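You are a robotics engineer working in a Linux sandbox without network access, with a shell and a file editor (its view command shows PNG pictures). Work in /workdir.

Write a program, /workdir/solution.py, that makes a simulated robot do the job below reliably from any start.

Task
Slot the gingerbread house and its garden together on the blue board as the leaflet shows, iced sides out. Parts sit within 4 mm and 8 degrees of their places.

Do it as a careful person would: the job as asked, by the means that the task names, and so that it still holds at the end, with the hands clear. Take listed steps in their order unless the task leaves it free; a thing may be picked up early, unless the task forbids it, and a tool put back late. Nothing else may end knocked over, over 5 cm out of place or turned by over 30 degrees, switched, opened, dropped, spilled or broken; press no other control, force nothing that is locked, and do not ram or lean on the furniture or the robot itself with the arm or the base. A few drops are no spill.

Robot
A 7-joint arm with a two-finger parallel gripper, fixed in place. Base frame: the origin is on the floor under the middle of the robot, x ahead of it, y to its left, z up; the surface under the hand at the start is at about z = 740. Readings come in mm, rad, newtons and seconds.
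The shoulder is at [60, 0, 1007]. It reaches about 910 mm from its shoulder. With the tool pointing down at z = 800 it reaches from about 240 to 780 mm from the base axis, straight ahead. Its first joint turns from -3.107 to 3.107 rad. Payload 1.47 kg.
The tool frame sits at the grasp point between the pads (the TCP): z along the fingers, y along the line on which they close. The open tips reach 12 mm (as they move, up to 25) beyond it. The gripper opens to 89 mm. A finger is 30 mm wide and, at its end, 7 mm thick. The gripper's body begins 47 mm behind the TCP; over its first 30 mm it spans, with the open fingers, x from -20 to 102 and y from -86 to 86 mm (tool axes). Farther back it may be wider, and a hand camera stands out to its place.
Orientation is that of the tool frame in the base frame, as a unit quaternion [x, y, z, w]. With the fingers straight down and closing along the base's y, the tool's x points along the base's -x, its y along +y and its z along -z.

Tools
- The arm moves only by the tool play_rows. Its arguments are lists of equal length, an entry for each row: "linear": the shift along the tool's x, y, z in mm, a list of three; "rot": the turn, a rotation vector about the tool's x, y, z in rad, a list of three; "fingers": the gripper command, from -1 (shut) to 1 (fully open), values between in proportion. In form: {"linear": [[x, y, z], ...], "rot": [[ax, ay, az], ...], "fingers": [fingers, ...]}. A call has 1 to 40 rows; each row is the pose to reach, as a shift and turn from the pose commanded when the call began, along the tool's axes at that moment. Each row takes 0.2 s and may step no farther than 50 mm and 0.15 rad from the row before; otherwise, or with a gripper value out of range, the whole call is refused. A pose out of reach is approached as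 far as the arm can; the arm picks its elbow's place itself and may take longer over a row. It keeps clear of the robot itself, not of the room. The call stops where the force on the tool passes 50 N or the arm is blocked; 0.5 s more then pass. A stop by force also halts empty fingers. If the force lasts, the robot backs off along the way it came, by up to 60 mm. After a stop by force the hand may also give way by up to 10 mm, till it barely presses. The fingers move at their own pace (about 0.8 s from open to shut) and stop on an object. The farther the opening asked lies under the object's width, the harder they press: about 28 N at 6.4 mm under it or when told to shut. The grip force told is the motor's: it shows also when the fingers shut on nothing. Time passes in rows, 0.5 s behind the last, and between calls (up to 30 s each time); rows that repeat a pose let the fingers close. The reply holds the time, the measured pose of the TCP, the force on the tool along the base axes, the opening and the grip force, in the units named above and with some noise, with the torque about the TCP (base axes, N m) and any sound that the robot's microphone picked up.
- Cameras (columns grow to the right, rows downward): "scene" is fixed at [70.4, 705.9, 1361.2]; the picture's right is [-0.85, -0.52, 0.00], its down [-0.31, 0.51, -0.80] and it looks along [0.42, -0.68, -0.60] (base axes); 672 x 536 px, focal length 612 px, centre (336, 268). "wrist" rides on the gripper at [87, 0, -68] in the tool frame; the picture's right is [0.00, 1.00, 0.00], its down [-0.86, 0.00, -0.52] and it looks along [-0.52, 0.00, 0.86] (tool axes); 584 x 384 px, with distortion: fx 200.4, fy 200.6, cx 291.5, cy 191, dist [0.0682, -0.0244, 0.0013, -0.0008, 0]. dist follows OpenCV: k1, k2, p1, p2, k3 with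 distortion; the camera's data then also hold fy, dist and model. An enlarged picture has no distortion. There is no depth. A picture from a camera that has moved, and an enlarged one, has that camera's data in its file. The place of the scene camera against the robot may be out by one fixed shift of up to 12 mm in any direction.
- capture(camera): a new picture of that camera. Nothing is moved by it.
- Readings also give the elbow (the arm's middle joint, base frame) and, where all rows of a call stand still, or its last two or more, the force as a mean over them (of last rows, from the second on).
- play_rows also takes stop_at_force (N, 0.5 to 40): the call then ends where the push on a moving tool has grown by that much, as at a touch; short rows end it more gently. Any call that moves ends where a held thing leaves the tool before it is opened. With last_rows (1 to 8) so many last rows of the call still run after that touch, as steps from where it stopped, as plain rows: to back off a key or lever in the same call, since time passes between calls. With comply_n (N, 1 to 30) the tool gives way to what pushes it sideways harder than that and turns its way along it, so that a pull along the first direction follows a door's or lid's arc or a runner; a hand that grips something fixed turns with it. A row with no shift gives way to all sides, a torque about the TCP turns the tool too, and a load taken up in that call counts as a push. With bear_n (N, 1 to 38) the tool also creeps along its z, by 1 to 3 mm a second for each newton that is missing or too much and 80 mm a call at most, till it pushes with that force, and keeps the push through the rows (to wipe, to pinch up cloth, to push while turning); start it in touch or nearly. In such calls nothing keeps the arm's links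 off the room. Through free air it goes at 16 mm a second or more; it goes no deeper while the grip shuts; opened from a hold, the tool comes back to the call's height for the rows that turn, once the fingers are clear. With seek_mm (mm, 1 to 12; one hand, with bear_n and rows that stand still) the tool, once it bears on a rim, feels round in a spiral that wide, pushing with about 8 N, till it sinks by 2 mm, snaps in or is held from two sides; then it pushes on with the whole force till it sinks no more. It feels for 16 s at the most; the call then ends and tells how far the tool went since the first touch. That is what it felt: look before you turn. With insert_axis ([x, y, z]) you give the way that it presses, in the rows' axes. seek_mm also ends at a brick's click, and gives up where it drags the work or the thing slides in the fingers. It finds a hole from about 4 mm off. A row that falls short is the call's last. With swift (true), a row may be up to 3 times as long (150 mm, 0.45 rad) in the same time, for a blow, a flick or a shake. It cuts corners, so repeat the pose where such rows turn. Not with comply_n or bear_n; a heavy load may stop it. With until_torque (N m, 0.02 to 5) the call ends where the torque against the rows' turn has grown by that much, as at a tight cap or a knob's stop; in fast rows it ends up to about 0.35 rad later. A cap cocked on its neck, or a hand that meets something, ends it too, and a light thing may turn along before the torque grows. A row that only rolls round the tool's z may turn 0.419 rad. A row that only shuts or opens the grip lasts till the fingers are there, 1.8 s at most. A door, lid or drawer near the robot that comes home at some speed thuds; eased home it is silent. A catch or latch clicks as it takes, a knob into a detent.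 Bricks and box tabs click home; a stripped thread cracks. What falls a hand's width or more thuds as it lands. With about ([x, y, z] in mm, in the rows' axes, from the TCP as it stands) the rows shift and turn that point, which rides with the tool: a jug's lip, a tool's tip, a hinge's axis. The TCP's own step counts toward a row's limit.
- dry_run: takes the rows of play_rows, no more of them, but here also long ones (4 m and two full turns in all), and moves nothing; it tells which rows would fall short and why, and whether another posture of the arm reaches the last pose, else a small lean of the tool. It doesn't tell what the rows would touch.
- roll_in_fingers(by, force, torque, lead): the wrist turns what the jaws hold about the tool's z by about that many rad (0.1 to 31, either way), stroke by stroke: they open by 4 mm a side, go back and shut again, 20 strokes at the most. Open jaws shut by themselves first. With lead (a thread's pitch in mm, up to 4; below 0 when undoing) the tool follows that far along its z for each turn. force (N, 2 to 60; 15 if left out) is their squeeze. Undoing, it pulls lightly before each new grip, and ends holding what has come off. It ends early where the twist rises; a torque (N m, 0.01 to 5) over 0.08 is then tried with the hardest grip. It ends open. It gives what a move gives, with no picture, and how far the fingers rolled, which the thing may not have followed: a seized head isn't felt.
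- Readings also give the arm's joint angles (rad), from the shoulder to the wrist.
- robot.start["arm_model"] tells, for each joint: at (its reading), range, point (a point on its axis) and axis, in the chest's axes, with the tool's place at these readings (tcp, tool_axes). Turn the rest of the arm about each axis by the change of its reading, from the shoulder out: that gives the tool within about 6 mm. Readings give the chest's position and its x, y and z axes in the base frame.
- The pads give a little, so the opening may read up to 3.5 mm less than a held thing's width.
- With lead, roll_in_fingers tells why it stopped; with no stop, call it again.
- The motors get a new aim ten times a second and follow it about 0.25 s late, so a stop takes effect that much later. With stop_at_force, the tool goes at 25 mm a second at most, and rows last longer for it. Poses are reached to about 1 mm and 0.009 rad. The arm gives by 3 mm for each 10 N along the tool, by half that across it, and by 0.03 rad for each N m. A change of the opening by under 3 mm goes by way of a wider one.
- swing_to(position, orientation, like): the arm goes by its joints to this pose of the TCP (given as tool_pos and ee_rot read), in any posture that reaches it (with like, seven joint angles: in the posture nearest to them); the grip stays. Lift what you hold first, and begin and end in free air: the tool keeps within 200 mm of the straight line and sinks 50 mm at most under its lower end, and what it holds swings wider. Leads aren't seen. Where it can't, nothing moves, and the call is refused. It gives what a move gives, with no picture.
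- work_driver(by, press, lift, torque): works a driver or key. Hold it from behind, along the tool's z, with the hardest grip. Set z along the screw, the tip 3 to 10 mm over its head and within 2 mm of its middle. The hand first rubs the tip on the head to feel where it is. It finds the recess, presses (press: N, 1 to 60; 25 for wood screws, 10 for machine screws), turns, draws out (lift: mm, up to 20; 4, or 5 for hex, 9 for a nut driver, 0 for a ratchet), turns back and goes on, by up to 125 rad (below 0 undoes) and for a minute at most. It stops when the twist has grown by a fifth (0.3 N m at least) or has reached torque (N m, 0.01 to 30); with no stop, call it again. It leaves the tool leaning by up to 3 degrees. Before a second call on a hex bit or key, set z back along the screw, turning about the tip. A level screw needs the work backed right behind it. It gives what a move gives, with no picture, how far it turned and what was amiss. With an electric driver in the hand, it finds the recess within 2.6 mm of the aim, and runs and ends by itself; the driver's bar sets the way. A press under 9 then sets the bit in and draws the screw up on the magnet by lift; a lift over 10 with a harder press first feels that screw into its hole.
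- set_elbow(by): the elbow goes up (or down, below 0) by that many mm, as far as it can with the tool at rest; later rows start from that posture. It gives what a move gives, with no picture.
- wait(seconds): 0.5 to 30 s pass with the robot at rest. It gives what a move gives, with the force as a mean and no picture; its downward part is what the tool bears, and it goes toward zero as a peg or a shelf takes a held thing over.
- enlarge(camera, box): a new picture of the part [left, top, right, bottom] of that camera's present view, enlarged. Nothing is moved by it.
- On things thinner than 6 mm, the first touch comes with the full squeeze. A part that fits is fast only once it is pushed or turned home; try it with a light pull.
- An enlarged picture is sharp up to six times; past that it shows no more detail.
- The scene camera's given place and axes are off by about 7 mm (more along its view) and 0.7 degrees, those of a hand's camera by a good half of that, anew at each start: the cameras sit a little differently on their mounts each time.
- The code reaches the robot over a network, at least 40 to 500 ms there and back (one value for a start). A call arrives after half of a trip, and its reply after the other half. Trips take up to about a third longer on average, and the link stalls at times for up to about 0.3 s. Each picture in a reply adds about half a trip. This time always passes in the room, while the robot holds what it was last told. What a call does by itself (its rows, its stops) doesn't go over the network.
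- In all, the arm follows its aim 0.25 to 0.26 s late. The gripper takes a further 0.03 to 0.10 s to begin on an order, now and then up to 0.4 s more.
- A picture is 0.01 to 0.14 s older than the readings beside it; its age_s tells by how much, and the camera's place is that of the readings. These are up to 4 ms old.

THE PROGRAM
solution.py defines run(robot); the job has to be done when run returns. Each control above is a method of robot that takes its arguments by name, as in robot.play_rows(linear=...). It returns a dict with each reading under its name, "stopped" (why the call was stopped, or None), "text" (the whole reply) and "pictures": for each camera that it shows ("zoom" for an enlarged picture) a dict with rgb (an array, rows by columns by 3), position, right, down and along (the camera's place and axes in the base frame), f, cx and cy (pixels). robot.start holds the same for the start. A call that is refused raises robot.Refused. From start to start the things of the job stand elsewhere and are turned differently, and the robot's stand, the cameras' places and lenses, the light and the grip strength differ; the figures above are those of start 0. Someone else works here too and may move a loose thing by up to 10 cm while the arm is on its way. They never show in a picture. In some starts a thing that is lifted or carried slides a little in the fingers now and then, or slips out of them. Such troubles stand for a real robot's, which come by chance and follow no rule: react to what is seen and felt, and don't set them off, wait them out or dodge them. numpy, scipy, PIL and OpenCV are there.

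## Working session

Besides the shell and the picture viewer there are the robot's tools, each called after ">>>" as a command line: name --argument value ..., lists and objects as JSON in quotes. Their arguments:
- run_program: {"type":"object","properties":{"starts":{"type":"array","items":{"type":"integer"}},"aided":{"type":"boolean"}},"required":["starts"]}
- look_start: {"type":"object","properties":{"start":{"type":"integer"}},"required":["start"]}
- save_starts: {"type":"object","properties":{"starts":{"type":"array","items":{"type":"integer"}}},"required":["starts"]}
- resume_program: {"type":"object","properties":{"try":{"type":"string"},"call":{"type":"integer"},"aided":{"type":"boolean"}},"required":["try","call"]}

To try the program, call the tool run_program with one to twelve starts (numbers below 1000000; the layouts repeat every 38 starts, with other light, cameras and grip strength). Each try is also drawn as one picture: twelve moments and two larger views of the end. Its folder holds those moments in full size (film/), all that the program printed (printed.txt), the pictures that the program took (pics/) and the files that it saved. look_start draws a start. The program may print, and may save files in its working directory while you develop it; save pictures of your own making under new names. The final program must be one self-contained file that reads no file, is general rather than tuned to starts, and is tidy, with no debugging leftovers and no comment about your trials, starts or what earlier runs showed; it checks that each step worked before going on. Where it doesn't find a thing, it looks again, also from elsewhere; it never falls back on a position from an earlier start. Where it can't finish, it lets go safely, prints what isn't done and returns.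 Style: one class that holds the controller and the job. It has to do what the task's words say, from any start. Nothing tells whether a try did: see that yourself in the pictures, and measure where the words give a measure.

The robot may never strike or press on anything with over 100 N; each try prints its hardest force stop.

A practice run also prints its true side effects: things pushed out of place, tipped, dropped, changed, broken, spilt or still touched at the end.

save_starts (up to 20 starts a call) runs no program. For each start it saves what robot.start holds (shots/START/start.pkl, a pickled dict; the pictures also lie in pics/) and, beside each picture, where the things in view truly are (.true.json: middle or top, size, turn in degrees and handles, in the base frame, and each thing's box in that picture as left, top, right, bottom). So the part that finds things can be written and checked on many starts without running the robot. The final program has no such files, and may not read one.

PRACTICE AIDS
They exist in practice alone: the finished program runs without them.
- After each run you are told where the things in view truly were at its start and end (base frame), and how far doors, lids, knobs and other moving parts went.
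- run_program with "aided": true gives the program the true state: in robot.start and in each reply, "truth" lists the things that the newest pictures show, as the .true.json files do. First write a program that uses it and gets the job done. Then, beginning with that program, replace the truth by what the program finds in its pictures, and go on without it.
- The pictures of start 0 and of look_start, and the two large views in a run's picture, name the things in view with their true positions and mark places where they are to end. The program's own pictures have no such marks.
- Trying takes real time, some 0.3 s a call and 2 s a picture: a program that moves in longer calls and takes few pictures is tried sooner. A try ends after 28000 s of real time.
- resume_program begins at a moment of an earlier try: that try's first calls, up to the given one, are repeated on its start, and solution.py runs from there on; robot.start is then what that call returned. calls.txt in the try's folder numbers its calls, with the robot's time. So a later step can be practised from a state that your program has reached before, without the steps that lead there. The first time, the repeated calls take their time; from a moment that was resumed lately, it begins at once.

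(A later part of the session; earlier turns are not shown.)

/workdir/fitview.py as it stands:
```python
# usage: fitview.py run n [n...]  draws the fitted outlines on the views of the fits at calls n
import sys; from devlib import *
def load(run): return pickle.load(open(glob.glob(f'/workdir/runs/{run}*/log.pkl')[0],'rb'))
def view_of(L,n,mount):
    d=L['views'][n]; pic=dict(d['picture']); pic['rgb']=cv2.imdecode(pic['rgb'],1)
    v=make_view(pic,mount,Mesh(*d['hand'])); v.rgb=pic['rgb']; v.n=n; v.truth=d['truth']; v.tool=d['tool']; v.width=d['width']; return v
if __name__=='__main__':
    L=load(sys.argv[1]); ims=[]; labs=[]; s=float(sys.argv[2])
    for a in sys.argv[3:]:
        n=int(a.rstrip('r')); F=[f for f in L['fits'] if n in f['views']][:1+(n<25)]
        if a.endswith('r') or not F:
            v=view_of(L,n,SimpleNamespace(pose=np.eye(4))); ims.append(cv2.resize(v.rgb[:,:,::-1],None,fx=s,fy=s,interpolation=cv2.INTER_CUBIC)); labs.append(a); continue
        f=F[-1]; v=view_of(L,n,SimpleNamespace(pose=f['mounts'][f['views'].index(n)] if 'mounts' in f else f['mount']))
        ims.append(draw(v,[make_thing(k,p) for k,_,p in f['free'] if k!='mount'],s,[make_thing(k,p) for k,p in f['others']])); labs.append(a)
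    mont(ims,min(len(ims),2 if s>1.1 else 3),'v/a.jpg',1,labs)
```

```bash
cd /workdir; ls runs | tail -30; cat t21.py; cat brief.sh; grep -n "met something" runs/031_start24/trace.txt | head; cat src/trace.txt
```

```text
024_start5
024_start6
025_start0
025_start2
025_start7
025_start8
026_start10
026_start11
026_start7
026_start9
027_start0
027_start2
028_start12
028_start13
028_start14
028_start16
029_start15
029_start17
029_start18
029_start19
030_start20
030_start21
030_start22
030_start23
031_start24
031_start25
031_start26
031_start27
031_start28
031_start29
from t17 import *
L=load(sys.argv[1]); a,b=int(sys.argv[2]),int(sys.argv[3]); name=sys.argv[4] if len(sys.argv)>4 else None
for c in L['calls']:
    if a<=c['n']<=b:
        r=c['reply']; s=''
        if 'tool_pos' in r:
            T=pose(r['tool_pos'],Rotation.from_quat(r['ee_rot']).as_matrix()); P=apply(T,HAND_CORNERS)
            s=f"{T[:3,3]} lean {lean(T):.0f} y {P[:,1].min():.0f} {P[:,1].max():.0f} F {r['ft_force']} w {r['grip_width']} {r['gripper_force']} {r['stopped'] or ''}"
        t=[(x['centre'],x.get('yaw'),x.get('tilt')) for x in r.get('truth') or [] if name and name in x['name']]
        print(c['n'],round(r.get('time',0)),c['name'],s[:170],t or '')
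#!/bin/bash
# brief.sh RUN [from to]: short story of a run
grep -E "DROP|PRINT|  plan |fit_plate|STOPPED|REFUSED|icing|misfit False|Traceback" runs/$1/trace.txt | awk -v a=${2:-0} -v b=${3:-9999} '{n=substr($0,2)+0; if(n>=a&&n<=b)print}' | sed -E 's/ +/ /g; s/\[ /[/g; s/ [0-9]+s\]/]/; s/stopped in row [0-9]+: //; s/; the commanded pose is now the measured one//; s/the force on the tool changed by as much as was asked/touch/; s/play_rows //' | cut -c1-150
62:[ 79   132s]   !! pick RuntimeError('the fingers met something on the way to the wall')
63:[ 79   132s]  !! do_step RuntimeError('the fingers met something on the way to the wall')
64:[ 79   132s] PRINT Part 1: the fingers met something on the way to the wall
76:[ 93   164s]   !! pick RuntimeError('the fingers met something on the way to the wall')
77:[ 93   164s]  !! do_step RuntimeError('the fingers met something on the way to the wall')
78:[ 93   164s] PRINT Part 1: the fingers met something on the way to the wall
90:[107   196s]   !! pick RuntimeError('the fingers met something on the way to the wall')
91:[107   196s]  !! do_step RuntimeError('the fingers met something on the way to the wall')
92:[107   196s] PRINT Part 1: the fingers met something on the way to the wall
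104:[121   232s]   !! pick RuntimeError('the fingers met something on the way to the wall')
for name in ('get_bearings', 'calibrate', 'do_step', 'inspect', 'examine', 'examine_base', 'track_down', 'pick', 'lay_down', 'slot_in', 'line_up', 'let_go', 'put_back', 'review'): traced(name)
traced('locate', lambda s, out, views, t: say('  found', out and (t.pose[:3, 3], round(bearing_of(t.pose[:, 0]), 1))))
traced('plan_move', lambda s, p, *a: say('  plan', describe(p)))
traced('search', lambda s, out, views, t: say('  found', out, t.pose[:3, 3], 'normal', (t.pose @ plate_frame(t.kind))[:3, 1], truth_gap(t)))
traced('sits', lambda s, out, step, thing: say('  misfit', out, np.round(misfit(thing, s.board.pose @ STEPS[step][1]), 2)))
_follow = HouseBuilder.follow
def follow(self, poses, step=30.0, **options):
    ok = _follow(self, poses, step, **options)
    if options or len(poses) == 2 and np.allclose(poses[0], poses[1]) and self.opening < 30:
        say('    follow', options, ok, 'err', (self.tool - poses[-1])[:3, 3], 'F', self.reply['ft_force'], 'w', self.reply['grip_width'], self.reply['gripper_force'])
    return ok
HouseBuilder.follow = follow
_slide_fit = slide_fit
def slide_fit(views, thing, others, direction, distances):
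    before = thing.pose
    _slide_fit(views, thing, others, direction, distances)
    say('    slide %.1f' % ((thing.pose - before)[:3, 3] @ direction), truth_gap(thing))

def describe(p):
    return p and f"{p.cost:.1f} to {p.base.kind if p.base else p.goal[:2, 3].round()} w {p.grasp.width} open {p.grasp.opening:.0f} back {p.grasp.back[2, 3]} at {inverse(p.grasp.grip)[:3, 3].round()} lean {lean(p.pick.hover):.0f} {lean(p.put.hover):.0f}"
_icing_share = icing_share
def icing_share(view, thing, others):
    share, area = _icing_share(view, thing, others)
    say('    icing', thing.kind, '%.3f %.0f' % (share, area), 'expected', thing.pose[:3, 1] @ (camera(view) - thing.pose)[:3, 3] < 0)
    return share, area
_fit_plate = fit_plate
def fit_plate(views, thing, spot, known, table):
    t = _fit_plate(views, thing, spot, known, table)
    LOG.setdefault('searches', []).append(dict(views=[v.n for v in views], mount=views[0].mount.pose.copy(), kind=thing.kind, spot=spot, table=table, pose=t.pose,
        known=[(k.kind, k.pose.copy()) for k in known if k.kind != 'leaflet']))
    say('    fit_plate', spot, 'sup %.2f merit %.0f' % (t.support, t.merit), truth_gap(t))
    return t
_plan_move = HouseBuilder.plan_move
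def plan_move(self, thing, place):
    if True:
        LOG.setdefault('plans', []).append(dict(n=STATE.n, things=[(t.kind, t.pose.copy(), tuple(t.mesh) if t.kind == 'leaflet' else None, t is thing) for t in self.things],
            place=place, ground=list(self.ground), table=self.table, model=vars(self.model)))
    return _plan_move(self, thing, place)
HouseBuilder.plan_move = plan_move
```

```bash
cd /workdir; sed -n 40,135p runs/031_start24/trace.txt | cut -c1-220
```

```text
[ 36    56s]  DROP wall top [534.6 -73.6 985.6]
[ 37    58s]      TEXT heard: thud
[ 38    59s]  !! do_step RuntimeError('the wall slipped out of the fingers')
[ 38    59s] PRINT Part 1: the wall slipped out of the fingers
[ 38    59s] track_down wall
[ 38    59s]  examine wall
[ 45    70s]       fit board moved [ 0.22 -0.08 -0.14] [ 0.01  0.   -0.04] sup 0.85/0.86 at [468. -43. 753.]
[ 45    70s]       fit wall moved [-1.41 -0.08 -0.56] [-5.67 -1.52  1.34] sup 0.05/0.08 truth-fit [-29.5   4.7 -20.2]
[ 54    80s]  search wall
[ 66    96s]       fit_plate [486.   -64.   774.98] sup 0.69 merit 240 truth-fit [-0.1 -0.3 -0.7]
[ 66    96s]    found True [468.72 -65.08 762.09] normal [ 0.15  0.09 -0.98] truth-fit [-0.1 -0.3 -0.7]
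[ 66    96s] do_step 0
[ 66    96s]  inspect wall
[ 66    96s]   examine wall
[ 72   110s]        fit wall moved [-0.2  -0.2  -0.02] [-0.17 -0.02 -0.29] sup 0.59/0.58 truth-fit [-0.1 -0.5 -0.8]
[ 72   110s]       icing wall 0.149 5611 expected True
[ 72   110s]  plan_move wall
[ 72   110s]    plan 14.6 to wall rack w 71.0 open 73 back -14.0 at [  0. -22.  46.] lean 38 45
[ 72   110s]  pick wall
[ 77   124s]       fit wall moved [-0.02  0.25 -0.08] [0.74 0.02 0.  ] sup 0.65/0.68 truth-fit [ 0.  -0.5 -1. ]
[ 78   129s]       play_rows STOPPED: stopped in row 22: the force on the tool changed by as much as was asked; the commanded pose now lies on the row's line, as far along as the tool got | [512.5, -73.7, 794.8] [0.3, 1.
[ 78   129s]       follow {'stop_at_force': 5} False err [ 2.42 -0.62  4.92] F [0.3, 1.2, 1.1] w 72.9 0.5
[ 79   132s]   !! pick RuntimeError('the fingers met something on the way to the wall')
[ 79   132s]  !! do_step RuntimeError('the fingers met something on the way to the wall')
[ 79   132s] PRINT Part 1: the fingers met something on the way to the wall
[ 79   132s] do_step 0
[ 79   132s]  inspect wall
[ 79   132s]   examine wall
[ 86   142s]        fit wall moved [-0.   -0.96 -0.24] [-1.18 -0.03 -0.18] sup 0.61/0.57 truth-fit [ 0.3 -0.5 -1.2]
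[ 86   142s]       icing wall 0.150 5631 expected True
[ 86   142s]  plan_move wall
[ 86   142s]    plan 14.9 to wall rack w 71.0 open 73 back -14.0 at [  0. -22.  56.] lean 38 45
[ 86   142s]  pick wall
[ 91   156s]       fit wall moved [-0.01  0.6  -0.13] [1.09 0.03 0.09] sup 0.66/0.70 truth-fit [ 0.4 -0.5 -1.2]
[ 92   161s]       play_rows STOPPED: stopped in row 22: the force on the tool changed by as much as was asked; the commanded pose now lies on the row's line, as far along as the tool got | [521.0, -74.4, 795.9] [0.2, -0
[ 92   161s]       follow {'stop_at_force': 5} False err [ 1.29 -0.02  4.63] F [0.2, -0.6, 0.6] w 72.8 0.1
[ 93   164s]   !! pick RuntimeError('the fingers met something on the way to the wall')
[ 93   164s]  !! do_step RuntimeError('the fingers met something on the way to the wall')
[ 93   164s] PRINT Part 1: the fingers met something on the way to the wall
[ 93   164s] do_step 0
[ 93   164s]  inspect wall
[ 93   164s]   examine wall
[100   175s]        fit wall moved [ 0.26 -0.15 -0.09] [-1.14 -0.04 -0.  ] sup 0.59/0.56 truth-fit [-0.5 -0.4 -0.7]
[100   175s]       icing wall 0.149 5630 expected True
[100   175s]  plan_move wall
[100   175s]    plan 15.3 to wall rack w 71.0 open 73 back -14.0 at [ -0. -16.  49.] lean 24 60
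[100   175s]  pick wall
[105   188s]       fit wall moved [-0.02  0.41 -0.12] [1.   0.04 0.07] sup 0.62/0.66 truth-fit [-0.4 -0.4 -0.8]
[106   193s]       play_rows STOPPED: stopped in row 20: the force on the tool changed by as much as was asked; the commanded pose now lies on the row's line, as far along as the tool got | [515.6, -74.5, 794.8] [-0.4, 1
[106   193s]       follow {'stop_at_force': 5} False err [ 2.1  -1.19  9.86] F [-0.4, 1.1, -0.2] w 72.8 0.1
[107   196s]   !! pick RuntimeError('the fingers met something on the way to the wall')
[107   196s]  !! do_step RuntimeError('the fingers met something on the way to the wall')
[107   196s] PRINT Part 1: the fingers met something on the way to the wall
[107   196s] do_step 0
[107   196s]  inspect wall
[107   196s]   examine wall
[114   207s]        fit wall moved [-0.03 -0.78  0.49] [-0.98 -0.05 -0.09] sup 0.60/0.57 truth-fit [ 0.2 -0.3 -1.1]
[114   207s]       icing wall 0.147 5630 expected True
[114   207s]  plan_move wall
[114   207s]    plan 15.6 to wall rack w 71.0 open 73 back -14.0 at [ -0. -22.  46.] lean 38 45
[114   207s]  pick wall
[119   224s]       fit wall moved [0.07 0.05 0.02] [ 0.08  0.   -0.09] sup 0.61/0.62 truth-fit [ 0.2 -0.3 -1.1]
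[120   229s]       play_rows STOPPED: stopped in row 22: the force on the tool changed by as much as was asked; the commanded pose now lies on the row's line, as far along as the tool got | [512.4, -74.2, 794.7] [-1.1, 0
[120   229s]       follow {'stop_at_force': 5} False err [ 1.81 -0.84  4.95] F [-1.1, 0.1, 0.8] w 72.9 0.2
[121   232s]   !! pick RuntimeError('the fingers met something on the way to the wall')
[121   232s]  !! do_step RuntimeError('the fingers met something on the way to the wall')
[121   232s] PRINT Part 1: the fingers met something on the way to the wall
[121   232s] do_step 0
[121   232s]  inspect wall
[121   232s]   examine wall
[128   243s]        fit wall moved [-0.24  0.33 -0.38] [0.2  0.08 0.18] sup 0.63/0.61 truth-fit [-0.5 -0.5 -0.9]
[128   243s]       icing wall 0.146 5612 expected True
[128   243s]  plan_move wall
[128   243s]    plan 15.7 to wall rack w 71.0 open 73 back -14.0 at [ -0. -21.  52.] lean 53 30
[128   243s]  pick wall
[133   260s]       fit wall moved [0.17 0.43 0.35] [ 0.29 -0.09 -0.1 ] sup 0.59/0.59 truth-fit [-0.9 -0.4 -0.6]
[134   266s]       play_rows STOPPED: stopped in row 22: the force on the tool changed by as much as was asked; the commanded pose now lies on the row's line, as far along as the tool got | [520.0, -75.1, 794.4] [-0.4, -
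[134   266s]       follow {'stop_at_force': 5} False err [ 3.44 -1.21  5.44] F [-0.4, -0.3, 0.7] w 72.8 0.1
[135   269s]   !! pick RuntimeError('the fingers met something on the way to the wall')
[135   269s]  !! do_step RuntimeError('the fingers met something on the way to the wall')
[135   269s] PRINT Part 1: the fingers met something on the way to the wall
[135   269s] do_step 0
[135   269s]  inspect wall
[135   269s]   examine wall
[142   279s]        fit wall moved [ 0.17 -0.76 -0.46] [-0.5  -0.03 -0.04] sup 0.61/0.59 truth-fit [-0.3 -0.2 -1. ]
[142   279s]       icing wall 0.150 5615 expected True
[142   279s]  plan_move wall
[142   279s]    plan 15.8 to wall rack w 13.5 open 16 back -14.0 at [ 51. -27.  51.] lean 38 45
[142   279s]  pick wall
[144   291s]       follow {} True err [-0.33 -0.07 -0.23] F [0.3, -0.9, -0.7] w 15.1 0.0
[147   294s]       fit wall moved [-0.01  0.61 -0.11] [0.93 0.   0.12] sup 0.67/0.70 truth-fit [-0.2 -0.3 -1. ]
[148   299s]       play_rows STOPPED: stopped in row 22: the force on the tool changed by as much as was asked; the commanded pose now lies on the row's line, as far along as the tool got | [509.9, -125.9, 795.0] [-0.5, 
[148   299s]       follow {'stop_at_force': 5} False err [ 2.48 -1.15  4.93] F [-0.5, -0.9, 0.9] w 15.1 0.2
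[149   302s]   !! pick RuntimeError('the fingers met something on the way to the wall')
[149   302s]  !! do_step RuntimeError('the fingers met something on the way to the wall')
[149   302s] PRINT Part 1: the fingers met something on the way to the wall
```

```bash
cd /workdir; python t21.py 031_start24 72 95 wall | cut -c1-260; ls runs/031_start24 runs/031_start24/pics | head -60
```

```text
72 0 enlarge  [([502.0, -70.0, 766.0], 83.0, 98), ([554.0, 196.0, 784.0], -100.0, 0)]
73 120 swing_to [518.1 -81.5 957.9] lean 38 y -176 -21 F [-0.2, 0.4, 0.3] w 89.1 0.1  [([502.0, -70.0, 766.0], 83.0, 98), ([554.0, 196.0, 784.0], -100.0, 0)]
74 121 play_rows [518.1 -81.5 957.9] lean 38 y -176 -21 F [-0.9, -0.9, -0.1] w 72.9 0.0  [([502.0, -70.0, 766.0], 83.0, 98), ([554.0, 196.0, 784.0], -100.0, 0)]
75 122 play_rows [518.6 -80.1 861.8] lean 38 y -175 -20 F [-0.7, -0.2, 0.3] w 72.9 0.0  [([502.0, -70.0, 766.0], 83.0, 98), ([554.0, 196.0, 784.0], -100.0, 0)]
76 124 wait [518.  -80.1 860.8] lean 38 y -175 -20 F [-0.3, -0.1, 0.0] w 72.9 0.0  [([502.0, -70.0, 766.0], 83.0, 98), ([554.0, 196.0, 784.0], -100.0, 0)]
77 0 enlarge  [([502.0, -70.0, 766.0], 83.0, 98), ([554.0, 196.0, 784.0], -100.0, 0)]
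78 129 play_rows [512.5 -73.7 794.8] lean 37 y -168 -13 F [0.3, 1.2, 1.1] w 72.9 0.5 stopped in row 22: the force on the tool changed by as much as was asked; the commanded pose now lies  [([502.0, -70.0, 766.0], 83.0, 98), ([554.0, 196.0, 784.0], -100.0, 0)]
79 132 play_rows [517.2 -81.2 952.7] lean 37 y -178 -21 F [-0.1, 0.3, 0.4] w 72.9 0.1  [([502.0, -70.0, 766.0], 83.0, 98), ([554.0, 196.0, 784.0], -100.0, 0)]
80 133 play_rows [517.5 -81.  952.8] lean 37 y -177 -21 F [0.0, 0.0, 0.2] w 88.8 0.1  [([502.0, -70.0, 766.0], 83.0, 98), ([554.0, 196.0, 784.0], -100.0, 0)]
81 135 swing_to [ 502.6 -113.2  948.4] lean 6 y -220 -32 F [-0.2, 1.2, 0.1] w 88.8 0.1  [([502.0, -70.0, 766.0], 83.0, 98), ([554.0, 196.0, 784.0], -100.0, 0)]
82 136 wait [ 502.1 -113.7  948.6] lean 6 y -221 -33 F [0.6, 0.0, 0.9] w 88.8 0.0  [([502.0, -70.0, 766.0], 83.0, 98), ([554.0, 196.0, 784.0], -100.0, 0)]
83 0 enlarge  [([502.0, -70.0, 766.0], 83.0, 98), ([554.0, 196.0, 784.0], -100.0, 0)]
84 141 swing_to [487.7 -34.4 949.1] lean 8 y -126 68 F [0.5, -0.7, -0.2] w 88.8 0.0  [([502.0, -70.0, 766.0], 83.0, 98), ([554.0, 196.0, 784.0], -100.0, 0)]
85 142 wait [487.7 -34.5 949.1] lean 8 y -127 68 F [0.1, -1.4, -0.3] w 88.8 0.0  [([502.0, -70.0, 766.0], 83.0, 98), ([554.0, 196.0, 784.0], -100.0, 0)]
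86 0 enlarge  [([502.0, -70.0, 766.0], 83.0, 98), ([554.0, 196.0, 784.0], -100.0, 0)]
87 152 swing_to [527.6 -82.8 959.3] lean 38 y -178 -22 F [-0.5, 0.3, 0.8] w 88.8 0.1  [([502.0, -70.0, 766.0], 83.0, 98), ([554.0, 196.0, 784.0], -100.0, 0)]
88 153 play_rows [527.6 -82.8 957.9] lean 38 y -176 -22 F [0.1, -0.4, -0.3] w 72.8 0.1  [([502.0, -70.0, 766.0], 83.0, 98), ([554.0, 196.0, 784.0], -100.0, 0)]
89 155 play_rows [527.9 -82.8 862.3] lean 38 y -176 -22 F [0.9, 0.6, 0.5] w 72.8 0.1  [([502.0, -70.0, 766.0], 83.0, 98), ([554.0, 196.0, 784.0], -100.0, 0)]
90 156 wait [527.6 -82.7 862.3] lean 38 y -176 -22 F [0.2, 0.0, 0.7] w 72.8 0.2  [([502.0, -70.0, 766.0], 83.0, 98), ([554.0, 196.0, 784.0], -100.0, 0)]
91 0 enlarge  [([502.0, -70.0, 766.0], 83.0, 98), ([554.0, 196.0, 784.0], -100.0, 0)]
92 161 play_rows [521.  -74.4 795.9] lean 37 y -168 -14 F [0.2, -0.6, 0.6] w 72.8 0.1 stopped in row 22: the force on the tool changed by as much as was asked; the commanded pose now lies [([501.0, -70.0, 766.0], 83.0, 98), ([554.0, 196.0, 784.0], -100.0, 0)]
93 164 play_rows [527.6 -84.5 953.2] lean 37 y -182 -24 F [-0.6, 0.1, -0.9] w 72.8 0.0  [([501.0, -70.0, 766.0], 83.0, 98), ([554.0, 196.0, 784.0], -100.0, 0)]
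94 166 play_rows [527.8 -84.5 952.8] lean 37 y -182 -24 F [-0.2, 0.6, 0.1] w 88.7 0.0  [([501.0, -70.0, 766.0], 83.0, 98), ([554.0, 196.0, 784.0], -100.0, 0)]
95 168 swing_to [ 501.7 -113.9  948. ] lean 6 y -221 -32 F [0.0, -0.1, 0.4] w 88.7 0.1  [([501.0, -70.0, 766.0], 83.0, 98), ([554.0, 196.0, 784.0], -100.0, 0)]
runs/031_start24:
calls.txt
film
film.png
log.pkl
pics
printed.txt
solution.py
trace.txt

runs/031_start24/pics:
000_scene.json
000_scene.png
000_wrist.json
000_wrist.png
003_zoom.json
003_zoom.png
004_zoom.json
004_zoom.png
008_zoom.json
008_zoom.png
009_zoom.json
009_zoom.png
012_zoom.json
012_zoom.png
013_zoom.json
013_zoom.png
017_zoom.json
017_zoom.png
020_zoom.json
020_zoom.png
024_zoom.json
024_zoom.png
027_zoom.json
027_zoom.png
031_zoom.json
031_zoom.png
037_zoom.json
037_zoom.png
050_zoom.json
050_zoom.png
054_zoom.json
054_zoom.png
058_zoom.json
058_zoom.png
061_zoom.json
061_zoom.png
065_zoom.json
065_zoom.png
069_zoom.json
069_zoom.png
072_zoom.json
072_zoom.png
076_zoom.json
076_zoom.png
079_zoom.json
079_zoom.png
083_zoom.json
083_zoom.png
087_zoom.json
```

```bash
cd /workdir; for r in runs/0[2-3]*; do [ -f $r/trace.txt ] && grep -A7 -E "  plan .* w (71|13.5|15.5)" $r/trace.txt | grep -E "  plan |follow \{'stop|!! pick|follow \{\}" | cut -c1-170 | sed "s|^|$(basename $r) |"; done | head -80
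```

```text
025_start0 [ 69   106s]    plan 13.9 to wall rack w 71 open 73 back -14.0 at [  0. -17.  56.] lean 36 45
025_start0 [ 75   121s]       follow {'stop_at_force': 5} True err [0.19 1.05 0.36] F [-1.0, -0.6, -0.1] w 72.5 0.1
025_start0 [ 76   123s]       follow {} True err [0.19 0.75 0.46] F [0.4, 0.1, 0.2] w 71.0 27.8
025_start0 [207   339s]    plan 14.4 to wall rack w 71 open 73 back -14.0 at [ 0. 22. 29.] lean 32 45
025_start0 [213   363s]       follow {'stop_at_force': 5} True err [-0.13  0.32 -1.04] F [-0.4, -0.1, -0.1] w 72.2 0.1
025_start0 [214   364s]       follow {} True err [-0.13  0.42 -0.54] F [-0.2, 0.5, -0.1] w 71.5 27.7
025_start2 [ 91   144s]    plan 16.0 to wall rack w 71 open 73 back -14.0 at [ -0. -22.  56.] lean 46 45
025_start2 [ 97   159s]       follow {'stop_at_force': 5} True err [ 0.48 -0.25 -1.18] F [0.1, 0.6, -0.7] w 73.0 0.1
025_start2 [ 98   160s]       follow {} True err [ 0.18 -0.25 -0.78] F [0.4, -0.8, 0.8] w 71.7 27.6
025_start2 [184   300s]    plan 15.6 to wall rack w 71 open 73 back -14.0 at [ 0. 22. 29.] lean 45 45
025_start2 [190   325s]       follow {'stop_at_force': 5} True err [ 0.11 -1.16  0.61] F [-0.9, 0.5, -0.2] w 73.0 0.0
025_start2 [191   327s]       follow {} True err [-0.39 -0.36  0.51] F [-0.1, -0.2, 0.0] w 71.3 27.9
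025_start7 [ 95   156s]    plan 15.9 to wall rack w 71 open 73 back -14.0 at [ 0. 22. 56.] lean 45 45
025_start7 [102   172s]       follow {'stop_at_force': 5} True err [ 0.95 -0.28 -0.16] F [-1.1, 0.2, -0.3] w 72.6 0.1
025_start7 [103   173s]       follow {} True err [0.85 0.02 0.24] F [-0.4, 0.4, 0.6] w 70.9 27.5
025_start7 [214   356s]    plan 11.7 to [623. 365.] w 71 open 73 back -14.0 at [  0. -16.  15.] lean 1 0
025_start7 [220   387s]       follow {'stop_at_force': 5} True err [-0.2  -0.32 -0.81] F [-0.1, 0.3, 0.0] w 72.1 0.0
025_start7 [221   388s]       follow {} True err [-0.2  -0.32 -0.51] F [-0.1, 0.6, -0.7] w 71.3 27.7
025_start7 [225   400s]       follow {'stop_at_force': 3} True err [ 0.39 -0.45  0.13] F [-0.3, 0.5, -1.2] w 71.3 27.5
025_start7 [240   427s]    plan 15.5 to wall rack w 71 open 73 back -14.0 at [  0. -22.  29.] lean 46 45
025_start7 [247   448s]       follow {'stop_at_force': 5} True err [-0.61  0.16 -0.1 ] F [0.1, 0.6, 0.3] w 72.8 0.1
025_start7 [248   449s]       follow {} True err [-0.71  0.06  0.2 ] F [0.7, 0.4, 0.3] w 71.1 28.2
025_start8 [183   372s]    plan 16.8 to wall rack w 15.5 open 18 back -14.0 at [-52.  27.  34.] lean 50 45
025_start8 [186   384s]       follow {} True err [0.17 0.14 0.35] F [0.1, 0.4, 0.4] w 17.8 0.1
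025_start8 [190   394s]       follow {'stop_at_force': 5} True err [-0.22  0.03 -0.37] F [-0.8, -0.3, 0.5] w 17.8 0.2
025_start8 [191   396s]       follow {} True err [-0.02 -0.07  0.03] F [-0.6, -0.1, 0.2] w 15.6 28.2
030_start21 [146   245s]    plan 17.9 to wall rack w 71.0 open 73 back -14.0 at [  0. -23.  39.] lean 30 60
030_start21 [152   262s]       follow {'stop_at_force': 5} True err [-0.95  0.69 -0.04] F [-0.5, 0.3, -0.7] w 72.9 0.1
030_start21 [153   263s]       follow {} True err [-0.75  0.49  0.36] F [0.3, -0.1, 0.7] w 71.2 26.8
030_start23 [198   324s]    plan 15.5 to wall rack w 71.0 open 73 back -14.0 at [ 0. 21. 22.] lean 28 60
030_start23 [204   342s]       follow {'stop_at_force': 5} True err [-0.19  0.11 -0.42] F [-0.8, 1.2, 0.4] w 72.5 0.1
030_start23 [205   344s]       follow {} True err [-0.19  0.21 -0.12] F [0.2, 0.3, 0.0] w 70.9 27.1
031_start24 [ 72   110s]    plan 14.6 to wall rack w 71.0 open 73 back -14.0 at [  0. -22.  46.] lean 38 45
031_start24 [ 78   129s]       follow {'stop_at_force': 5} False err [ 2.42 -0.62  4.92] F [0.3, 1.2, 1.1] w 72.9 0.5
031_start24 [ 79   132s]   !! pick RuntimeError('the fingers met something on the way to the wall')
031_start24 [ 86   142s]    plan 14.9 to wall rack w 71.0 open 73 back -14.0 at [  0. -22.  56.] lean 38 45
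031_start24 [ 92   161s]       follow {'stop_at_force': 5} False err [ 1.29 -0.02  4.63] F [0.2, -0.6, 0.6] w 72.8 0.1
031_start24 [ 93   164s]   !! pick RuntimeError('the fingers met something on the way to the wall')
031_start24 [100   175s]    plan 15.3 to wall rack w 71.0 open 73 back -14.0 at [ -0. -16.  49.] lean 24 60
031_start24 [106   193s]       follow {'stop_at_force': 5} False err [ 2.1  -1.19  9.86] F [-0.4, 1.1, -0.2] w 72.8 0.1
031_start24 [107   196s]   !! pick RuntimeError('the fingers met something on the way to the wall')
031_start24 [114   207s]    plan 15.6 to wall rack w 71.0 open 73 back -14.0 at [ -0. -22.  46.] lean 38 45
031_start24 [120   229s]       follow {'stop_at_force': 5} False err [ 1.81 -0.84  4.95] F [-1.1, 0.1, 0.8] w 72.9 0.2
031_start24 [121   232s]   !! pick RuntimeError('the fingers met something on the way to the wall')
031_start24 [128   243s]    plan 15.7 to wall rack w 71.0 open 73 back -14.0 at [ -0. -21.  52.] lean 53 30
031_start24 [134   266s]       follow {'stop_at_force': 5} False err [ 3.44 -1.21  5.44] F [-0.4, -0.3, 0.7] w 72.8 0.1
031_start24 [135   269s]   !! pick RuntimeError('the fingers met something on the way to the wall')
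031_start24 [142   279s]    plan 15.8 to wall rack w 13.5 open 16 back -14.0 at [ 51. -27.  51.] lean 38 45
031_start24 [144   291s]       follow {} True err [-0.33 -0.07 -0.23] F [0.3, -0.9, -0.7] w 15.1 0.0
031_start24 [148   299s]       follow {'stop_at_force': 5} False err [ 2.48 -1.15  4.93] F [-0.5, -0.9, 0.9] w 15.1 0.2
031_start24 [149   302s]   !! pick RuntimeError('the fingers met something on the way to the wall')
031_start24 [156   313s]    plan 15.9 to wall rack w 71.0 open 73 back -14.0 at [  0. -22.  56.] lean 38 45
031_start24 [162   336s]       follow {'stop_at_force': 5} False err [ 2.17 -1.    4.98] F [0.7, 0.4, 0.1] w 72.6 0.0
031_start24 [163   338s]   !! pick RuntimeError('the fingers met something on the way to the wall')
```

```bash
cd /workdir; for r in runs/0[2-3]*; do [ -f $r/trace.txt ] && awk '/  plan /{p=$0} /  pick /{k=$NF; if (p ~ /back -14/) print FILENAME, k, p; want=(p ~ /back -14/)} want && /!! pick/{print "     ", $0}' $r/trace.txt | cut -c1-170; done | sed -E 's/ +/ /g' | head -90
```

```text
runs/025_start0/trace.txt wall [ 69 106s] plan 13.9 to wall rack w 71 open 73 back -14.0 at [ 0. -17. 56.] lean 36 45
runs/025_start0/trace.txt gable [207 339s] plan 14.4 to wall rack w 71 open 73 back -14.0 at [ 0. 22. 29.] lean 32 45
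runs/025_start2/trace.txt wall [ 91 144s] plan 16.0 to wall rack w 71 open 73 back -14.0 at [ -0. -22. 56.] lean 46 45
runs/025_start2/trace.txt gable [184 300s] plan 15.6 to wall rack w 71 open 73 back -14.0 at [ 0. 22. 29.] lean 45 45
runs/025_start2/trace.txt door [334 562s] plan 5.8 to wall rack w 30 open 40 back -14.0 at [ 0. 19. 44.] lean 25 30
runs/025_start2/trace.txt door [366 630s] plan 5.8 to wall rack w 30 open 40 back -14.0 at [-0. 19. 39.] lean 27 30
runs/025_start2/trace.txt door [398 697s] plan 6.1 to wall rack w 30 open 40 back -14.0 at [ 0. 19. 39.] lean 29 30
runs/025_start2/trace.txt door [430 764s] plan 6.5 to wall rack w 30 open 40 back -14.0 at [ 0. 19. 39.] lean 31 30
runs/025_start2/trace.txt door [462 830s] plan 6.8 to garden rack w 30 open 40 back -14.0 at [ 0. 22. 31.] lean 17 45
runs/025_start2/trace.txt door [497 903s] plan 5.8 to wall rack w 30 open 40 back -14.0 at [ 0. 19. 39.] lean 28 30
runs/025_start2/trace.txt door [529 970s] plan 5.9 to wall rack w 30 open 40 back -14.0 at [ 0. 19. 39.] lean 29 30
runs/025_start7/trace.txt wall [ 69 100s] plan 4.1 to [613. 331.] w 68 open 78 back -14.0 at [ 0. 17. 34.] lean 12 0
runs/025_start7/trace.txt wall [ 95 156s] plan 15.9 to wall rack w 71 open 73 back -14.0 at [ 0. 22. 56.] lean 45 45
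runs/025_start7/trace.txt gable [214 356s] plan 11.7 to [623. 365.] w 71 open 73 back -14.0 at [ 0. -16. 15.] lean 1 0
runs/025_start7/trace.txt gable [240 427s] plan 15.5 to wall rack w 71 open 73 back -14.0 at [ 0. -22. 29.] lean 46 45
runs/025_start8/trace.txt gable [183 372s] plan 16.8 to wall rack w 15.5 open 18 back -14.0 at [-52. 27. 34.] lean 50 45
runs/026_start11/trace.txt door [199 324s] plan 17.9 to garden rack w 30 open 34 back -14.0 at [ 0. 28. 30.] lean 30 60
runs/026_start11/trace.txt door [313 492s] plan 5.4 to wall rack w 30 open 41 back -14.0 at [-0. 19. 38.] lean 27 30
runs/026_start11/trace.txt door [346 549s] plan 5.4 to wall rack w 30 open 41 back -14.0 at [-0. 19. 38.] lean 30 30
runs/026_start11/trace.txt door [369 587s] plan 5.4 to wall rack w 30 open 41 back -14.0 at [ 0. 19. 38.] lean 29 30
runs/026_start11/trace.txt door [408 641s] plan 5.4 to wall rack w 30 open 41 back -14.0 at [-0. 19. 38.] lean 29 30
runs/026_start11/trace.txt door [447 695s] plan 5.4 to wall rack w 30 open 41 back -14.0 at [-0. 19. 38.] lean 30 30
runs/026_start11/trace.txt door [494 757s] plan 5.4 to wall rack w 30 open 41 back -14.0 at [ 0. 19. 38.] lean 29 30
runs/026_start11/trace.txt door [614 909s] plan 7.0 to [ 407. -212.] w 30 open 41 back -14.0 at [ 0. 27. 17.] lean 2 30
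runs/026_start11/trace.txt door [661 996s] plan 5.7 to [ 407. -212.] w 50 open 61 back -14.0 at [-10. 24. 25.] lean 11 15
runs/026_start11/trace.txt door [687 1056s] plan 6.2 to [ 407. -212.] w 50 open 61 back -14.0 at [-10. 24. 25.] lean 11 15
runs/026_start11/trace.txt door [713 1118s] plan 6.4 to [ 407. -212.] w 50 open 61 back -14.0 at [-10. 24. 25.] lean 11 15
runs/026_start11/trace.txt door [739 1179s] plan 5.5 to [ 407. -212.] w 50 open 61 back -14.0 at [-10. 24. 25.] lean 10 15
runs/026_start11/trace.txt door [765 1240s] plan 16.2 to garden rack w 30 open 41 back -14.0 at [ 0. 28. 30.] lean 29 60
runs/026_start11/trace.txt door [866 1397s] plan 5.5 to wall rack w 30 open 41 back -14.0 at [ 0. 19. 38.] lean 28 30
runs/026_start11/trace.txt door [915 1470s] plan 5.4 to wall rack w 30 open 41 back -14.0 at [ 0. 19. 38.] lean 30 30
runs/026_start11/trace.txt door [962 1532s] plan 5.4 to wall rack w 30 open 41 back -14.0 at [ 0. 19. 38.] lean 30 30
runs/026_start11/trace.txt door [993 1578s] plan 5.4 to wall rack w 30 open 41 back -14.0 at [ 0. 19. 38.] lean 30 30
runs/026_start11/trace.txt door [1113 1728s] plan 7.6 to [ 407. -212.] w 30 open 41 back -14.0 at [-0. 27. 25.] lean 13 45
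runs/026_start11/trace.txt door [1141 1793s] plan 16.1 to garden rack w 30 open 41 back -14.0 at [-0. 28. 30.] lean 29 60
runs/029_start15/trace.txt door [179 331s] plan 8.5 to wall rack w 30.0 open 34 back -14.0 at [ 0. -19. 45.] lean 22 30
runs/029_start15/trace.txt roof [366 685s] plan 7.7 to [ 657. -170.] w 76.0 open 87 back -14.0 at [ -0. 39. -14.] lean 19 19
runs/029_start15/trace.txt roof [393 755s] plan 8.0 to [ 660. -173.] w 72.27661128236828 open 83 back -14.0 at [ 0. -0. 3.] lean 6 6
runs/029_start15/trace.txt roof [419 812s] plan 6.7 to [ 659. -174.] w 72.27661128236828 open 83 back -14.0 at [0. 0. 3.] lean 5 5
runs/029_start15/trace.txt roof [445 868s] plan 6.7 to [ 661. -171.] w 72.27661128236828 open 83 back -14.0 at [ 0. -0. 3.] lean 5 5
runs/029_start17/trace.txt door [189 322s] plan 5.4 to wall rack w 30.0 open 41 back -14.0 at [ 0. 19. 38.] lean 28 30
runs/029_start18/trace.txt roof [276 454s] plan 2.3 to [445. 205.] w 76.0 open 87 back -14.0 at [-0. 0. -6.] lean 1 1
runs/029_start18/trace.txt roof [302 514s] plan 14.7 to [461. 178.] w 76.0 open 87 back -14.0 at [ -0. 32. -11.] lean 61 60
runs/029_start19/trace.txt tree [468 802s] plan 10.3 to garden rack w 52.0 open 64 back -14.0 at [ 0. 25. 27.] lean 30 60
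runs/030_start21/trace.txt wall [146 245s] plan 17.9 to wall rack w 71.0 open 73 back -14.0 at [ 0. -23. 39.] lean 30 60
runs/030_start22/trace.txt ridge [275 508s] plan 7.7 to [325. 379.] w 24.0 open 36 back -14.0 at [ 0. 27. 53.] lean 28 30
runs/030_start22/trace.txt ridge [301 576s] plan 12.8 to garden rack w 24.0 open 36 back -14.0 at [-0. 28. 55.] lean 45 45
runs/030_start23/trace.txt gable [198 324s] plan 15.5 to wall rack w 71.0 open 73 back -14.0 at [ 0. 21. 22.] lean 28 60
runs/031_start24/trace.txt wall [ 72 110s] plan 14.6 to wall rack w 71.0 open 73 back -14.0 at [ 0. -22. 46.] lean 38 45
 [ 79 132s] !! pick RuntimeError('the fingers met something on the way to the wall')
runs/031_start24/trace.txt wall [ 86 142s] plan 14.9 to wall rack w 71.0 open 73 back -14.0 at [ 0. -22. 56.] lean 38 45
 [ 93 164s] !! pick RuntimeError('the fingers met something on the way to the wall')
runs/031_start24/trace.txt wall [100 175s] plan 15.3 to wall rack w 71.0 open 73 back -14.0 at [ -0. -16. 49.] lean 24 60
 [107 196s] !! pick RuntimeError('the fingers met something on the way to the wall')
runs/031_start24/trace.txt wall [114 207s] plan 15.6 to wall rack w 71.0 open 73 back -14.0 at [ -0. -22. 46.] lean 38 45
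 [121 232s] !! pick RuntimeError('the fingers met something on the way to the wall')
runs/031_start24/trace.txt wall [128 243s] plan 15.7 to wall rack w 71.0 open 73 back -14.0 at [ -0. -21. 52.] lean 53 30
 [135 269s] !! pick RuntimeError('the fingers met something on the way to the wall')
runs/031_start24/trace.txt wall [142 279s] plan 15.8 to wall rack w 13.5 open 16 back -14.0 at [ 51. -27. 51.] lean 38 45
 [149 302s] !! pick RuntimeError('the fingers met something on the way to the wall')
runs/031_start24/trace.txt wall [156 313s] plan 15.9 to wall rack w 71.0 open 73 back -14.0 at [ 0. -22. 56.] lean 38 45
 [163 338s] !! pick RuntimeError('the fingers met something on the way to the wall')
runs/031_start25/trace.txt door [187 317s] plan 9.9 to [ 417. -320.] w 30.0 open 41 back -14.0 at [-0. 27. 15.] lean 30 30
runs/031_start25/trace.txt door [213 387s] plan 12.6 to wall rack w 30.0 open 41 back -14.0 at [-0. 27. 37.] lean 45 45
runs/031_start25/trace.txt ridge [340 610s] plan 4.9 to [ 425. -326.] w 68.0 open 79 back -14.0 at [ 0. -17. 34.] lean 1 0
runs/031_start25/trace.txt ridge [366 665s] plan 11.1 to wall rack w 24.0 open 36 back -14.0 at [ 0. -27. 55.] lean 45 45
runs/031_start28/trace.txt tree [427 876s] plan 6.8 to garden rack w 52.0 open 64 back -14.0 at [ 0. -20. 35.] lean 45 45
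runs/031_start29/trace.txt door [279 470s] plan 6.2 to [520. 57.] w 50.0 open 61 back -14.0 at [ -0. -20. 25.] lean 1 0
runs/031_start29/trace.txt door [305 534s] plan 13.0 to wall rack w 30.0 open 41 back -14.0 at [ 0. -28. 37.] lean 45 45
runs/031_start29/trace.txt ridge [407 715s] plan 10.8 to [524. 58.] w 35.73479297666424 open 47 back -14.0 at [-32. 14. 12.] lean 9 5
runs/031_start29/trace.txt ridge [453 799s] plan 11.1 to wall rack w 24.0 open 36 back -14.0 at [ 0. 27. 55.] lean 45 45
 [461 818s] !! pick RuntimeError('the ridge slipped out of the fingers')
runs/031_start29/trace.txt ridge [495 868s] plan 11.7 to wall rack w 24.0 open 36 back -14.0 at [-0. 27. 53.] lean 30 60
```

```bash
cd /workdir; cat views.sh; ./views.sh 031_start24:72 031_start24:77
```

```text
#!/bin/bash
# views.sh RUN:N ... -> v/a.jpg side by side
i=0; for x in "$@"; do python fitview.py ${x%%:*} 1 ${x##*:}; cp v/a.jpg v/p$i.jpg; i=$((i+1)); done
python - $i <<'P'
import cv2,numpy as np,sys
ims=[cv2.imread(f'/workdir/v/p{k}.jpg') for k in range(int(sys.argv[1]))]; ims=[cv2.resize(x,(584,584*x.shape[0]//x.shape[1])) for x in ims]; h=max(x.shape[0] for x in ims)
cv2.imwrite('/workdir/v/a.jpg',np.hstack([np.pad(x,((0,h-x.shape[0]),(0,0),(0,0))) for x in ims]))
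P
```

View /workdir/v/a.jpg

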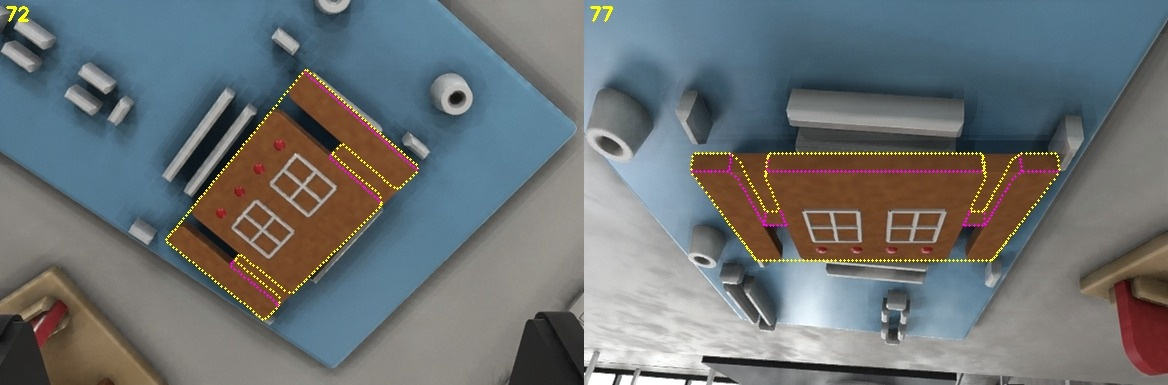

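```bash
cd /workdir; cat ed.py; cat t17.py; ls t*.py; grep -l "searches" t*.py; cat t22.py | head -40
```

```text
def sub(path, old, new, count=1):
    path='/workdir/src/'+path; s=open(path).read(); assert s.count(old)>=1, (path, old); open(path,'w').write(s.replace(old,new,count))
def between(path, a, b, new):
    path='/workdir/src/'+path; s=open(path).read(); i=s.index(a); k=s.index(b,i) if b else len(s); open(path,'w').write(s[:i]+new+s[k:])
# replay a logged plan: t17.py RUN N
import glob, pickle, time, sys
exec(''.join(open(f).read() for f in sorted(glob.glob('/workdir/src/[a-h]_*.py'))))
np.set_printoptions(precision=1, suppress=True, linewidth=200)
def describe(p):
    return p and f"{p.cost:.1f} to {p.base.kind if p.base else p.goal[:2, 3].round()} w {p.grasp.width} open {p.grasp.opening:.0f} at {inverse(p.grasp.grip)[:3, 3].round()} lean {lean(p.pick.hover):.0f} {lean(p.put.hover):.0f}"
def load(run): return pickle.load(open(glob.glob(f'/workdir/runs/{run}*/log.pkl')[0],'rb'))
def builder(P):
    B=HouseBuilder(SimpleNamespace(start=pickle.load(open('shots/0/start.pkl','rb'))))
    B.model=SimpleNamespace(**P['model']); B.ground=np.array(P['ground']); B.table=P['table']
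    B.things=[make_thing(k,p,Mesh(*m) if m else None) for k,p,m,_ in P['things']]
    B.board=[t for t in B.things if t.kind=='board'][0]
    return B,[t for t,x in zip(B.things,P['things']) if x[3]][0]
if __name__=='__main__':
    L=load(sys.argv[1])
    for n in sys.argv[2:]:
        P=[p for p in L['plans'] if p['n']==int(n)][0]; B,th=builder(P); t0=time.time()
        print(n,th.kind,describe(B.plan_move(th,P['place'])),'%.0fs'%(time.time()-t0))
t1.py
t10.py
t11.py
t12.py
t13.py
t14.py
t15.py
t16.py
t17.py
t18.py
t19.py
t2.py
t20.py
t21.py
t22.py
t23.py
t24.py
t25.py
t3.py
t4.py
t5.py
t6.py
t7.py
t8.py
t9.py
t19.py
# upside-down roof in the open, by yaw
from t17 import *
L=load('026_start10'); P=[p for p in L['plans'] if p['n']==373][0]; B,th=builder(P); lie=as_it_lies(th)
for yaw in range(0,360,45):
    th.pose=shift(445,235,740)@turn('z',yaw)@lie; t0=time.time()
    print(yaw,(th.pose[:3,2]).round(2),describe(B.plan_move(th,P['place'])),'%.0fs'%(time.time()-t0),flush=True)
```

```bash
cd /workdir; cat t19.py; cat t20.py; cat t25.py; cat fitview.py
```

```text
from fitview import *
def resized(kind,th,inset):
    m=MESHES[kind]; E=m.edges; 
    ring=[e[0] for e in E if abs(e[0,1]-3.5)<1e-6 and abs(e[1,1]+3.5)<1e-6]
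    ring=np.array(ring)[:,[0,2]]
    # order round the outline
    nxt={}
    for e in E:
        if e[0,1]>0 and e[1,1]>0: nxt.setdefault(tuple(e[0,[0,2]]),[]).append(tuple(e[1,[0,2]])); nxt.setdefault(tuple(e[1,[0,2]]),[]).append(tuple(e[0,[0,2]]))
    o=[tuple(ring[0])]; o.append(nxt[o[0]][0])
    while len(o)<len(ring): o.append([p for p in nxt[o[-1]] if p!=o[-2]][0])
    o=np.array(o)
    if (o[:,0]*np.roll(o[:,1],-1)-o[:,1]*np.roll(o[:,0],-1)).sum()<0: o=o[::-1]
    n=unit((np.roll(o,-1,0)-o)[:,::-1]*(-1,1)); m=np.roll(n,1,0); o=o+inset*(n+m)/(1+(n*m).sum(1,keepdims=True))
    return loft([[(x,y,z) for x,z in o] for y in (th/2,-th/2)],MESHES[kind].colours[0])
res={}
for run in ('025_start0','025_start2','025_start8','026_start7','026_start10','026_start11'):
    L=load(run); seen={}
    for S in L.get('searches',[]):
        k=S['kind']
        if k=='roof' or seen.get(k,0)>=1: continue
        seen[k]=1; mount=SimpleNamespace(pose=S['mount']); V=[view_of(L,n,mount) for n in S['views']]
        known=[make_thing(a,p) for a,p in S['known']]
        t=make_thing(k,S['pose']); fit(V,[loose(t,ANYHOW)],known,2)
        if t.support<.7: continue
        # regress the residual offsets (mm, outward) on thickness and inset
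        A=[];b=[]
        for v in V:
            sc=join(world_mesh(known+[t])+[v.hand]); l=outline(v,moved(t.mesh,t.pose),sc)
            off,s=seek_edges(v,l,3); ok=l.change.any(axis=1)&(s>.02)
            o,r=rays_through(v,l.pixels+1.5*l.normals); out=np.where(np.isinf(cast(moved(t.mesh,t.pose),o,r)[0]),1,-1)
            N=(l.normals*out[:,None])@camera(v)[:3,:2].T; ny=np.abs(N@t.pose[:3,1])
            A+=list(ny[ok]); b+=list((off*out*l.depth/v.focal)[ok])
        A,b=np.array(A),np.array(b)
        print(run,k,len(b),[ '%.2f'%np.median(b[(A>=lo)&(A<lo+.2)]) if ((A>=lo)&(A<lo+.2)).sum()>10 else '-' for lo in (0,.2,.4,.6,.8)])
# why no plan? t20.py RUN N
from t17 import *
import collections
L=load(sys.argv[1]); P=[p for p in L['plans'] if p['n']==int(sys.argv[2])][0]; B,th=builder(P)
print(th.kind,th.pose[:3,3],'axes',th.pose[:3,:3].T.tolist() and th.pose[:3,:3].T.round(2).tolist(),'in board',as_six(inverse(B.board.pose)@th.pose)[:3])
G=grasps(th,True); st=B.strain(np.array([g.tool for g in G]),np.array([g.lift for g in G]))
out=[]
for g,s in zip(G,st):
    if s<np.inf:
        c=B.approach(th,g.tool@g.grip,g,[g.lift],g.opening).cost
        out.append((c+s+g.cost,-B.clearance([g.tool],g.opening),g.width,g.opening,lean(g.tool),inverse(g.grip)[:3,3].round()))
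print(len(G),len(out),sum(o[0]<np.inf for o in out))
for o in sorted(out,key=lambda o:o[:2])[:5]: print('%.1f gap %.1f'%(o[0],-o[1]),o[2:4],round(o[4]),o[5])
print('rests',[r[:2,3].round().tolist() for r in B.free_rests(th,rests(th.kind))][::3])
from t17 import *
L=load(sys.argv[1]); P=[p for p in L['plans'] if p['n']==int(sys.argv[2])][0]; B,th=builder(P)
G=grasps(th,True); st=B.strain(np.array([g.tool for g in G]),np.array([g.lift for g in G])); out=[]
allthings=B.things
for g,s in zip(G,st):
    if s<np.inf and B.clearance([g.tool],g.opening)>-6:
        contact=g.tool; corners=[contact]+[shift(*o)@contact@g.back for o in [(0,0,0),g.lift]]
        near=[shift(*(k*(b-a)[:3,3]/4))@a for a,b in zip(corners,corners[1:]) for k in range(4)]
        rise=B.rise(corners[-1],th,g.grip); row=[]
        for t in allthings:
            B.things=[t]; row.append(min(B.clearance([x],g.opening) for x in near+[corners[-1]]+rise))
        B.things=allthings; k=int(np.argmin(row))
        out.append((-min(row),allthings[k].kind,round(g.width),round(g.opening),round(lean(g.tool)),inverse(g.grip)[:3,3].round().tolist(),B.clearance(rise[1:],g.opening,th,g.grip),posture(B.model,contact)[1]))
for o in sorted(out)[:8]: print('%.1f'%-o[0],*o[1:6],'%.1f %.1f'%o[6:])
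print([t.kind for t in allthings][:6])
best=sorted([(-B.clearance([g.tool],g.opening),i) for i,g in enumerate(G) if st[i]<np.inf])[:40:8]
for _,i in best:
    g=G[i]; boxes=hand_boxes(g.opening)
    print(round(g.opening),round(lean(g.tool)),inverse(g.grip)[:3,3].round(),'table',(apply(g.tool,box_corners(boxes))[:,2].min()-B.table).round(1),
      [(t.kind,int(x.argmin()),x.min().round(1)) for t in allthings for x in [box_gaps(boxes,apply(inverse(g.tool),B.skin(t)))] if x.min()<6])
# usage: fitview.py run n [n...]  draws the fitted outlines on the views of the fits at calls n
import sys; from devlib import *
def load(run): return pickle.load(open(glob.glob(f'/workdir/runs/{run}*/log.pkl')[0],'rb'))
def view_of(L,n,mount):
    d=L['views'][n]; pic=dict(d['picture']); pic['rgb']=cv2.imdecode(pic['rgb'],1)
    v=make_view(pic,mount,Mesh(*d['hand'])); v.rgb=pic['rgb']; v.n=n; v.truth=d['truth']; v.tool=d['tool']; v.width=d['width']; return v
if __name__=='__main__':
    L=load(sys.argv[1]); ims=[]; labs=[]; s=float(sys.argv[2])
    for a in sys.argv[3:]:
        n=int(a.rstrip('r')); F=[f for f in L['fits'] if n in f['views']][:1+(n<25)]
        if a.endswith('r') or not F:
            v=view_of(L,n,SimpleNamespace(pose=np.eye(4))); ims.append(cv2.resize(v.rgb[:,:,::-1],None,fx=s,fy=s,interpolation=cv2.INTER_CUBIC)); labs.append(a); continue
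        f=F[-1]; v=view_of(L,n,SimpleNamespace(pose=f['mounts'][f['views'].index(n)] if 'mounts' in f else f['mount']))
        ims.append(draw(v,[make_thing(k,p) for k,_,p in f['free'] if k!='mount'],s,[make_thing(k,p) for k,p in f['others']])); labs.append(a)
    mont(ims,min(len(ims),2 if s>1.1 else 3),'v/a.jpg',1,labs)
```

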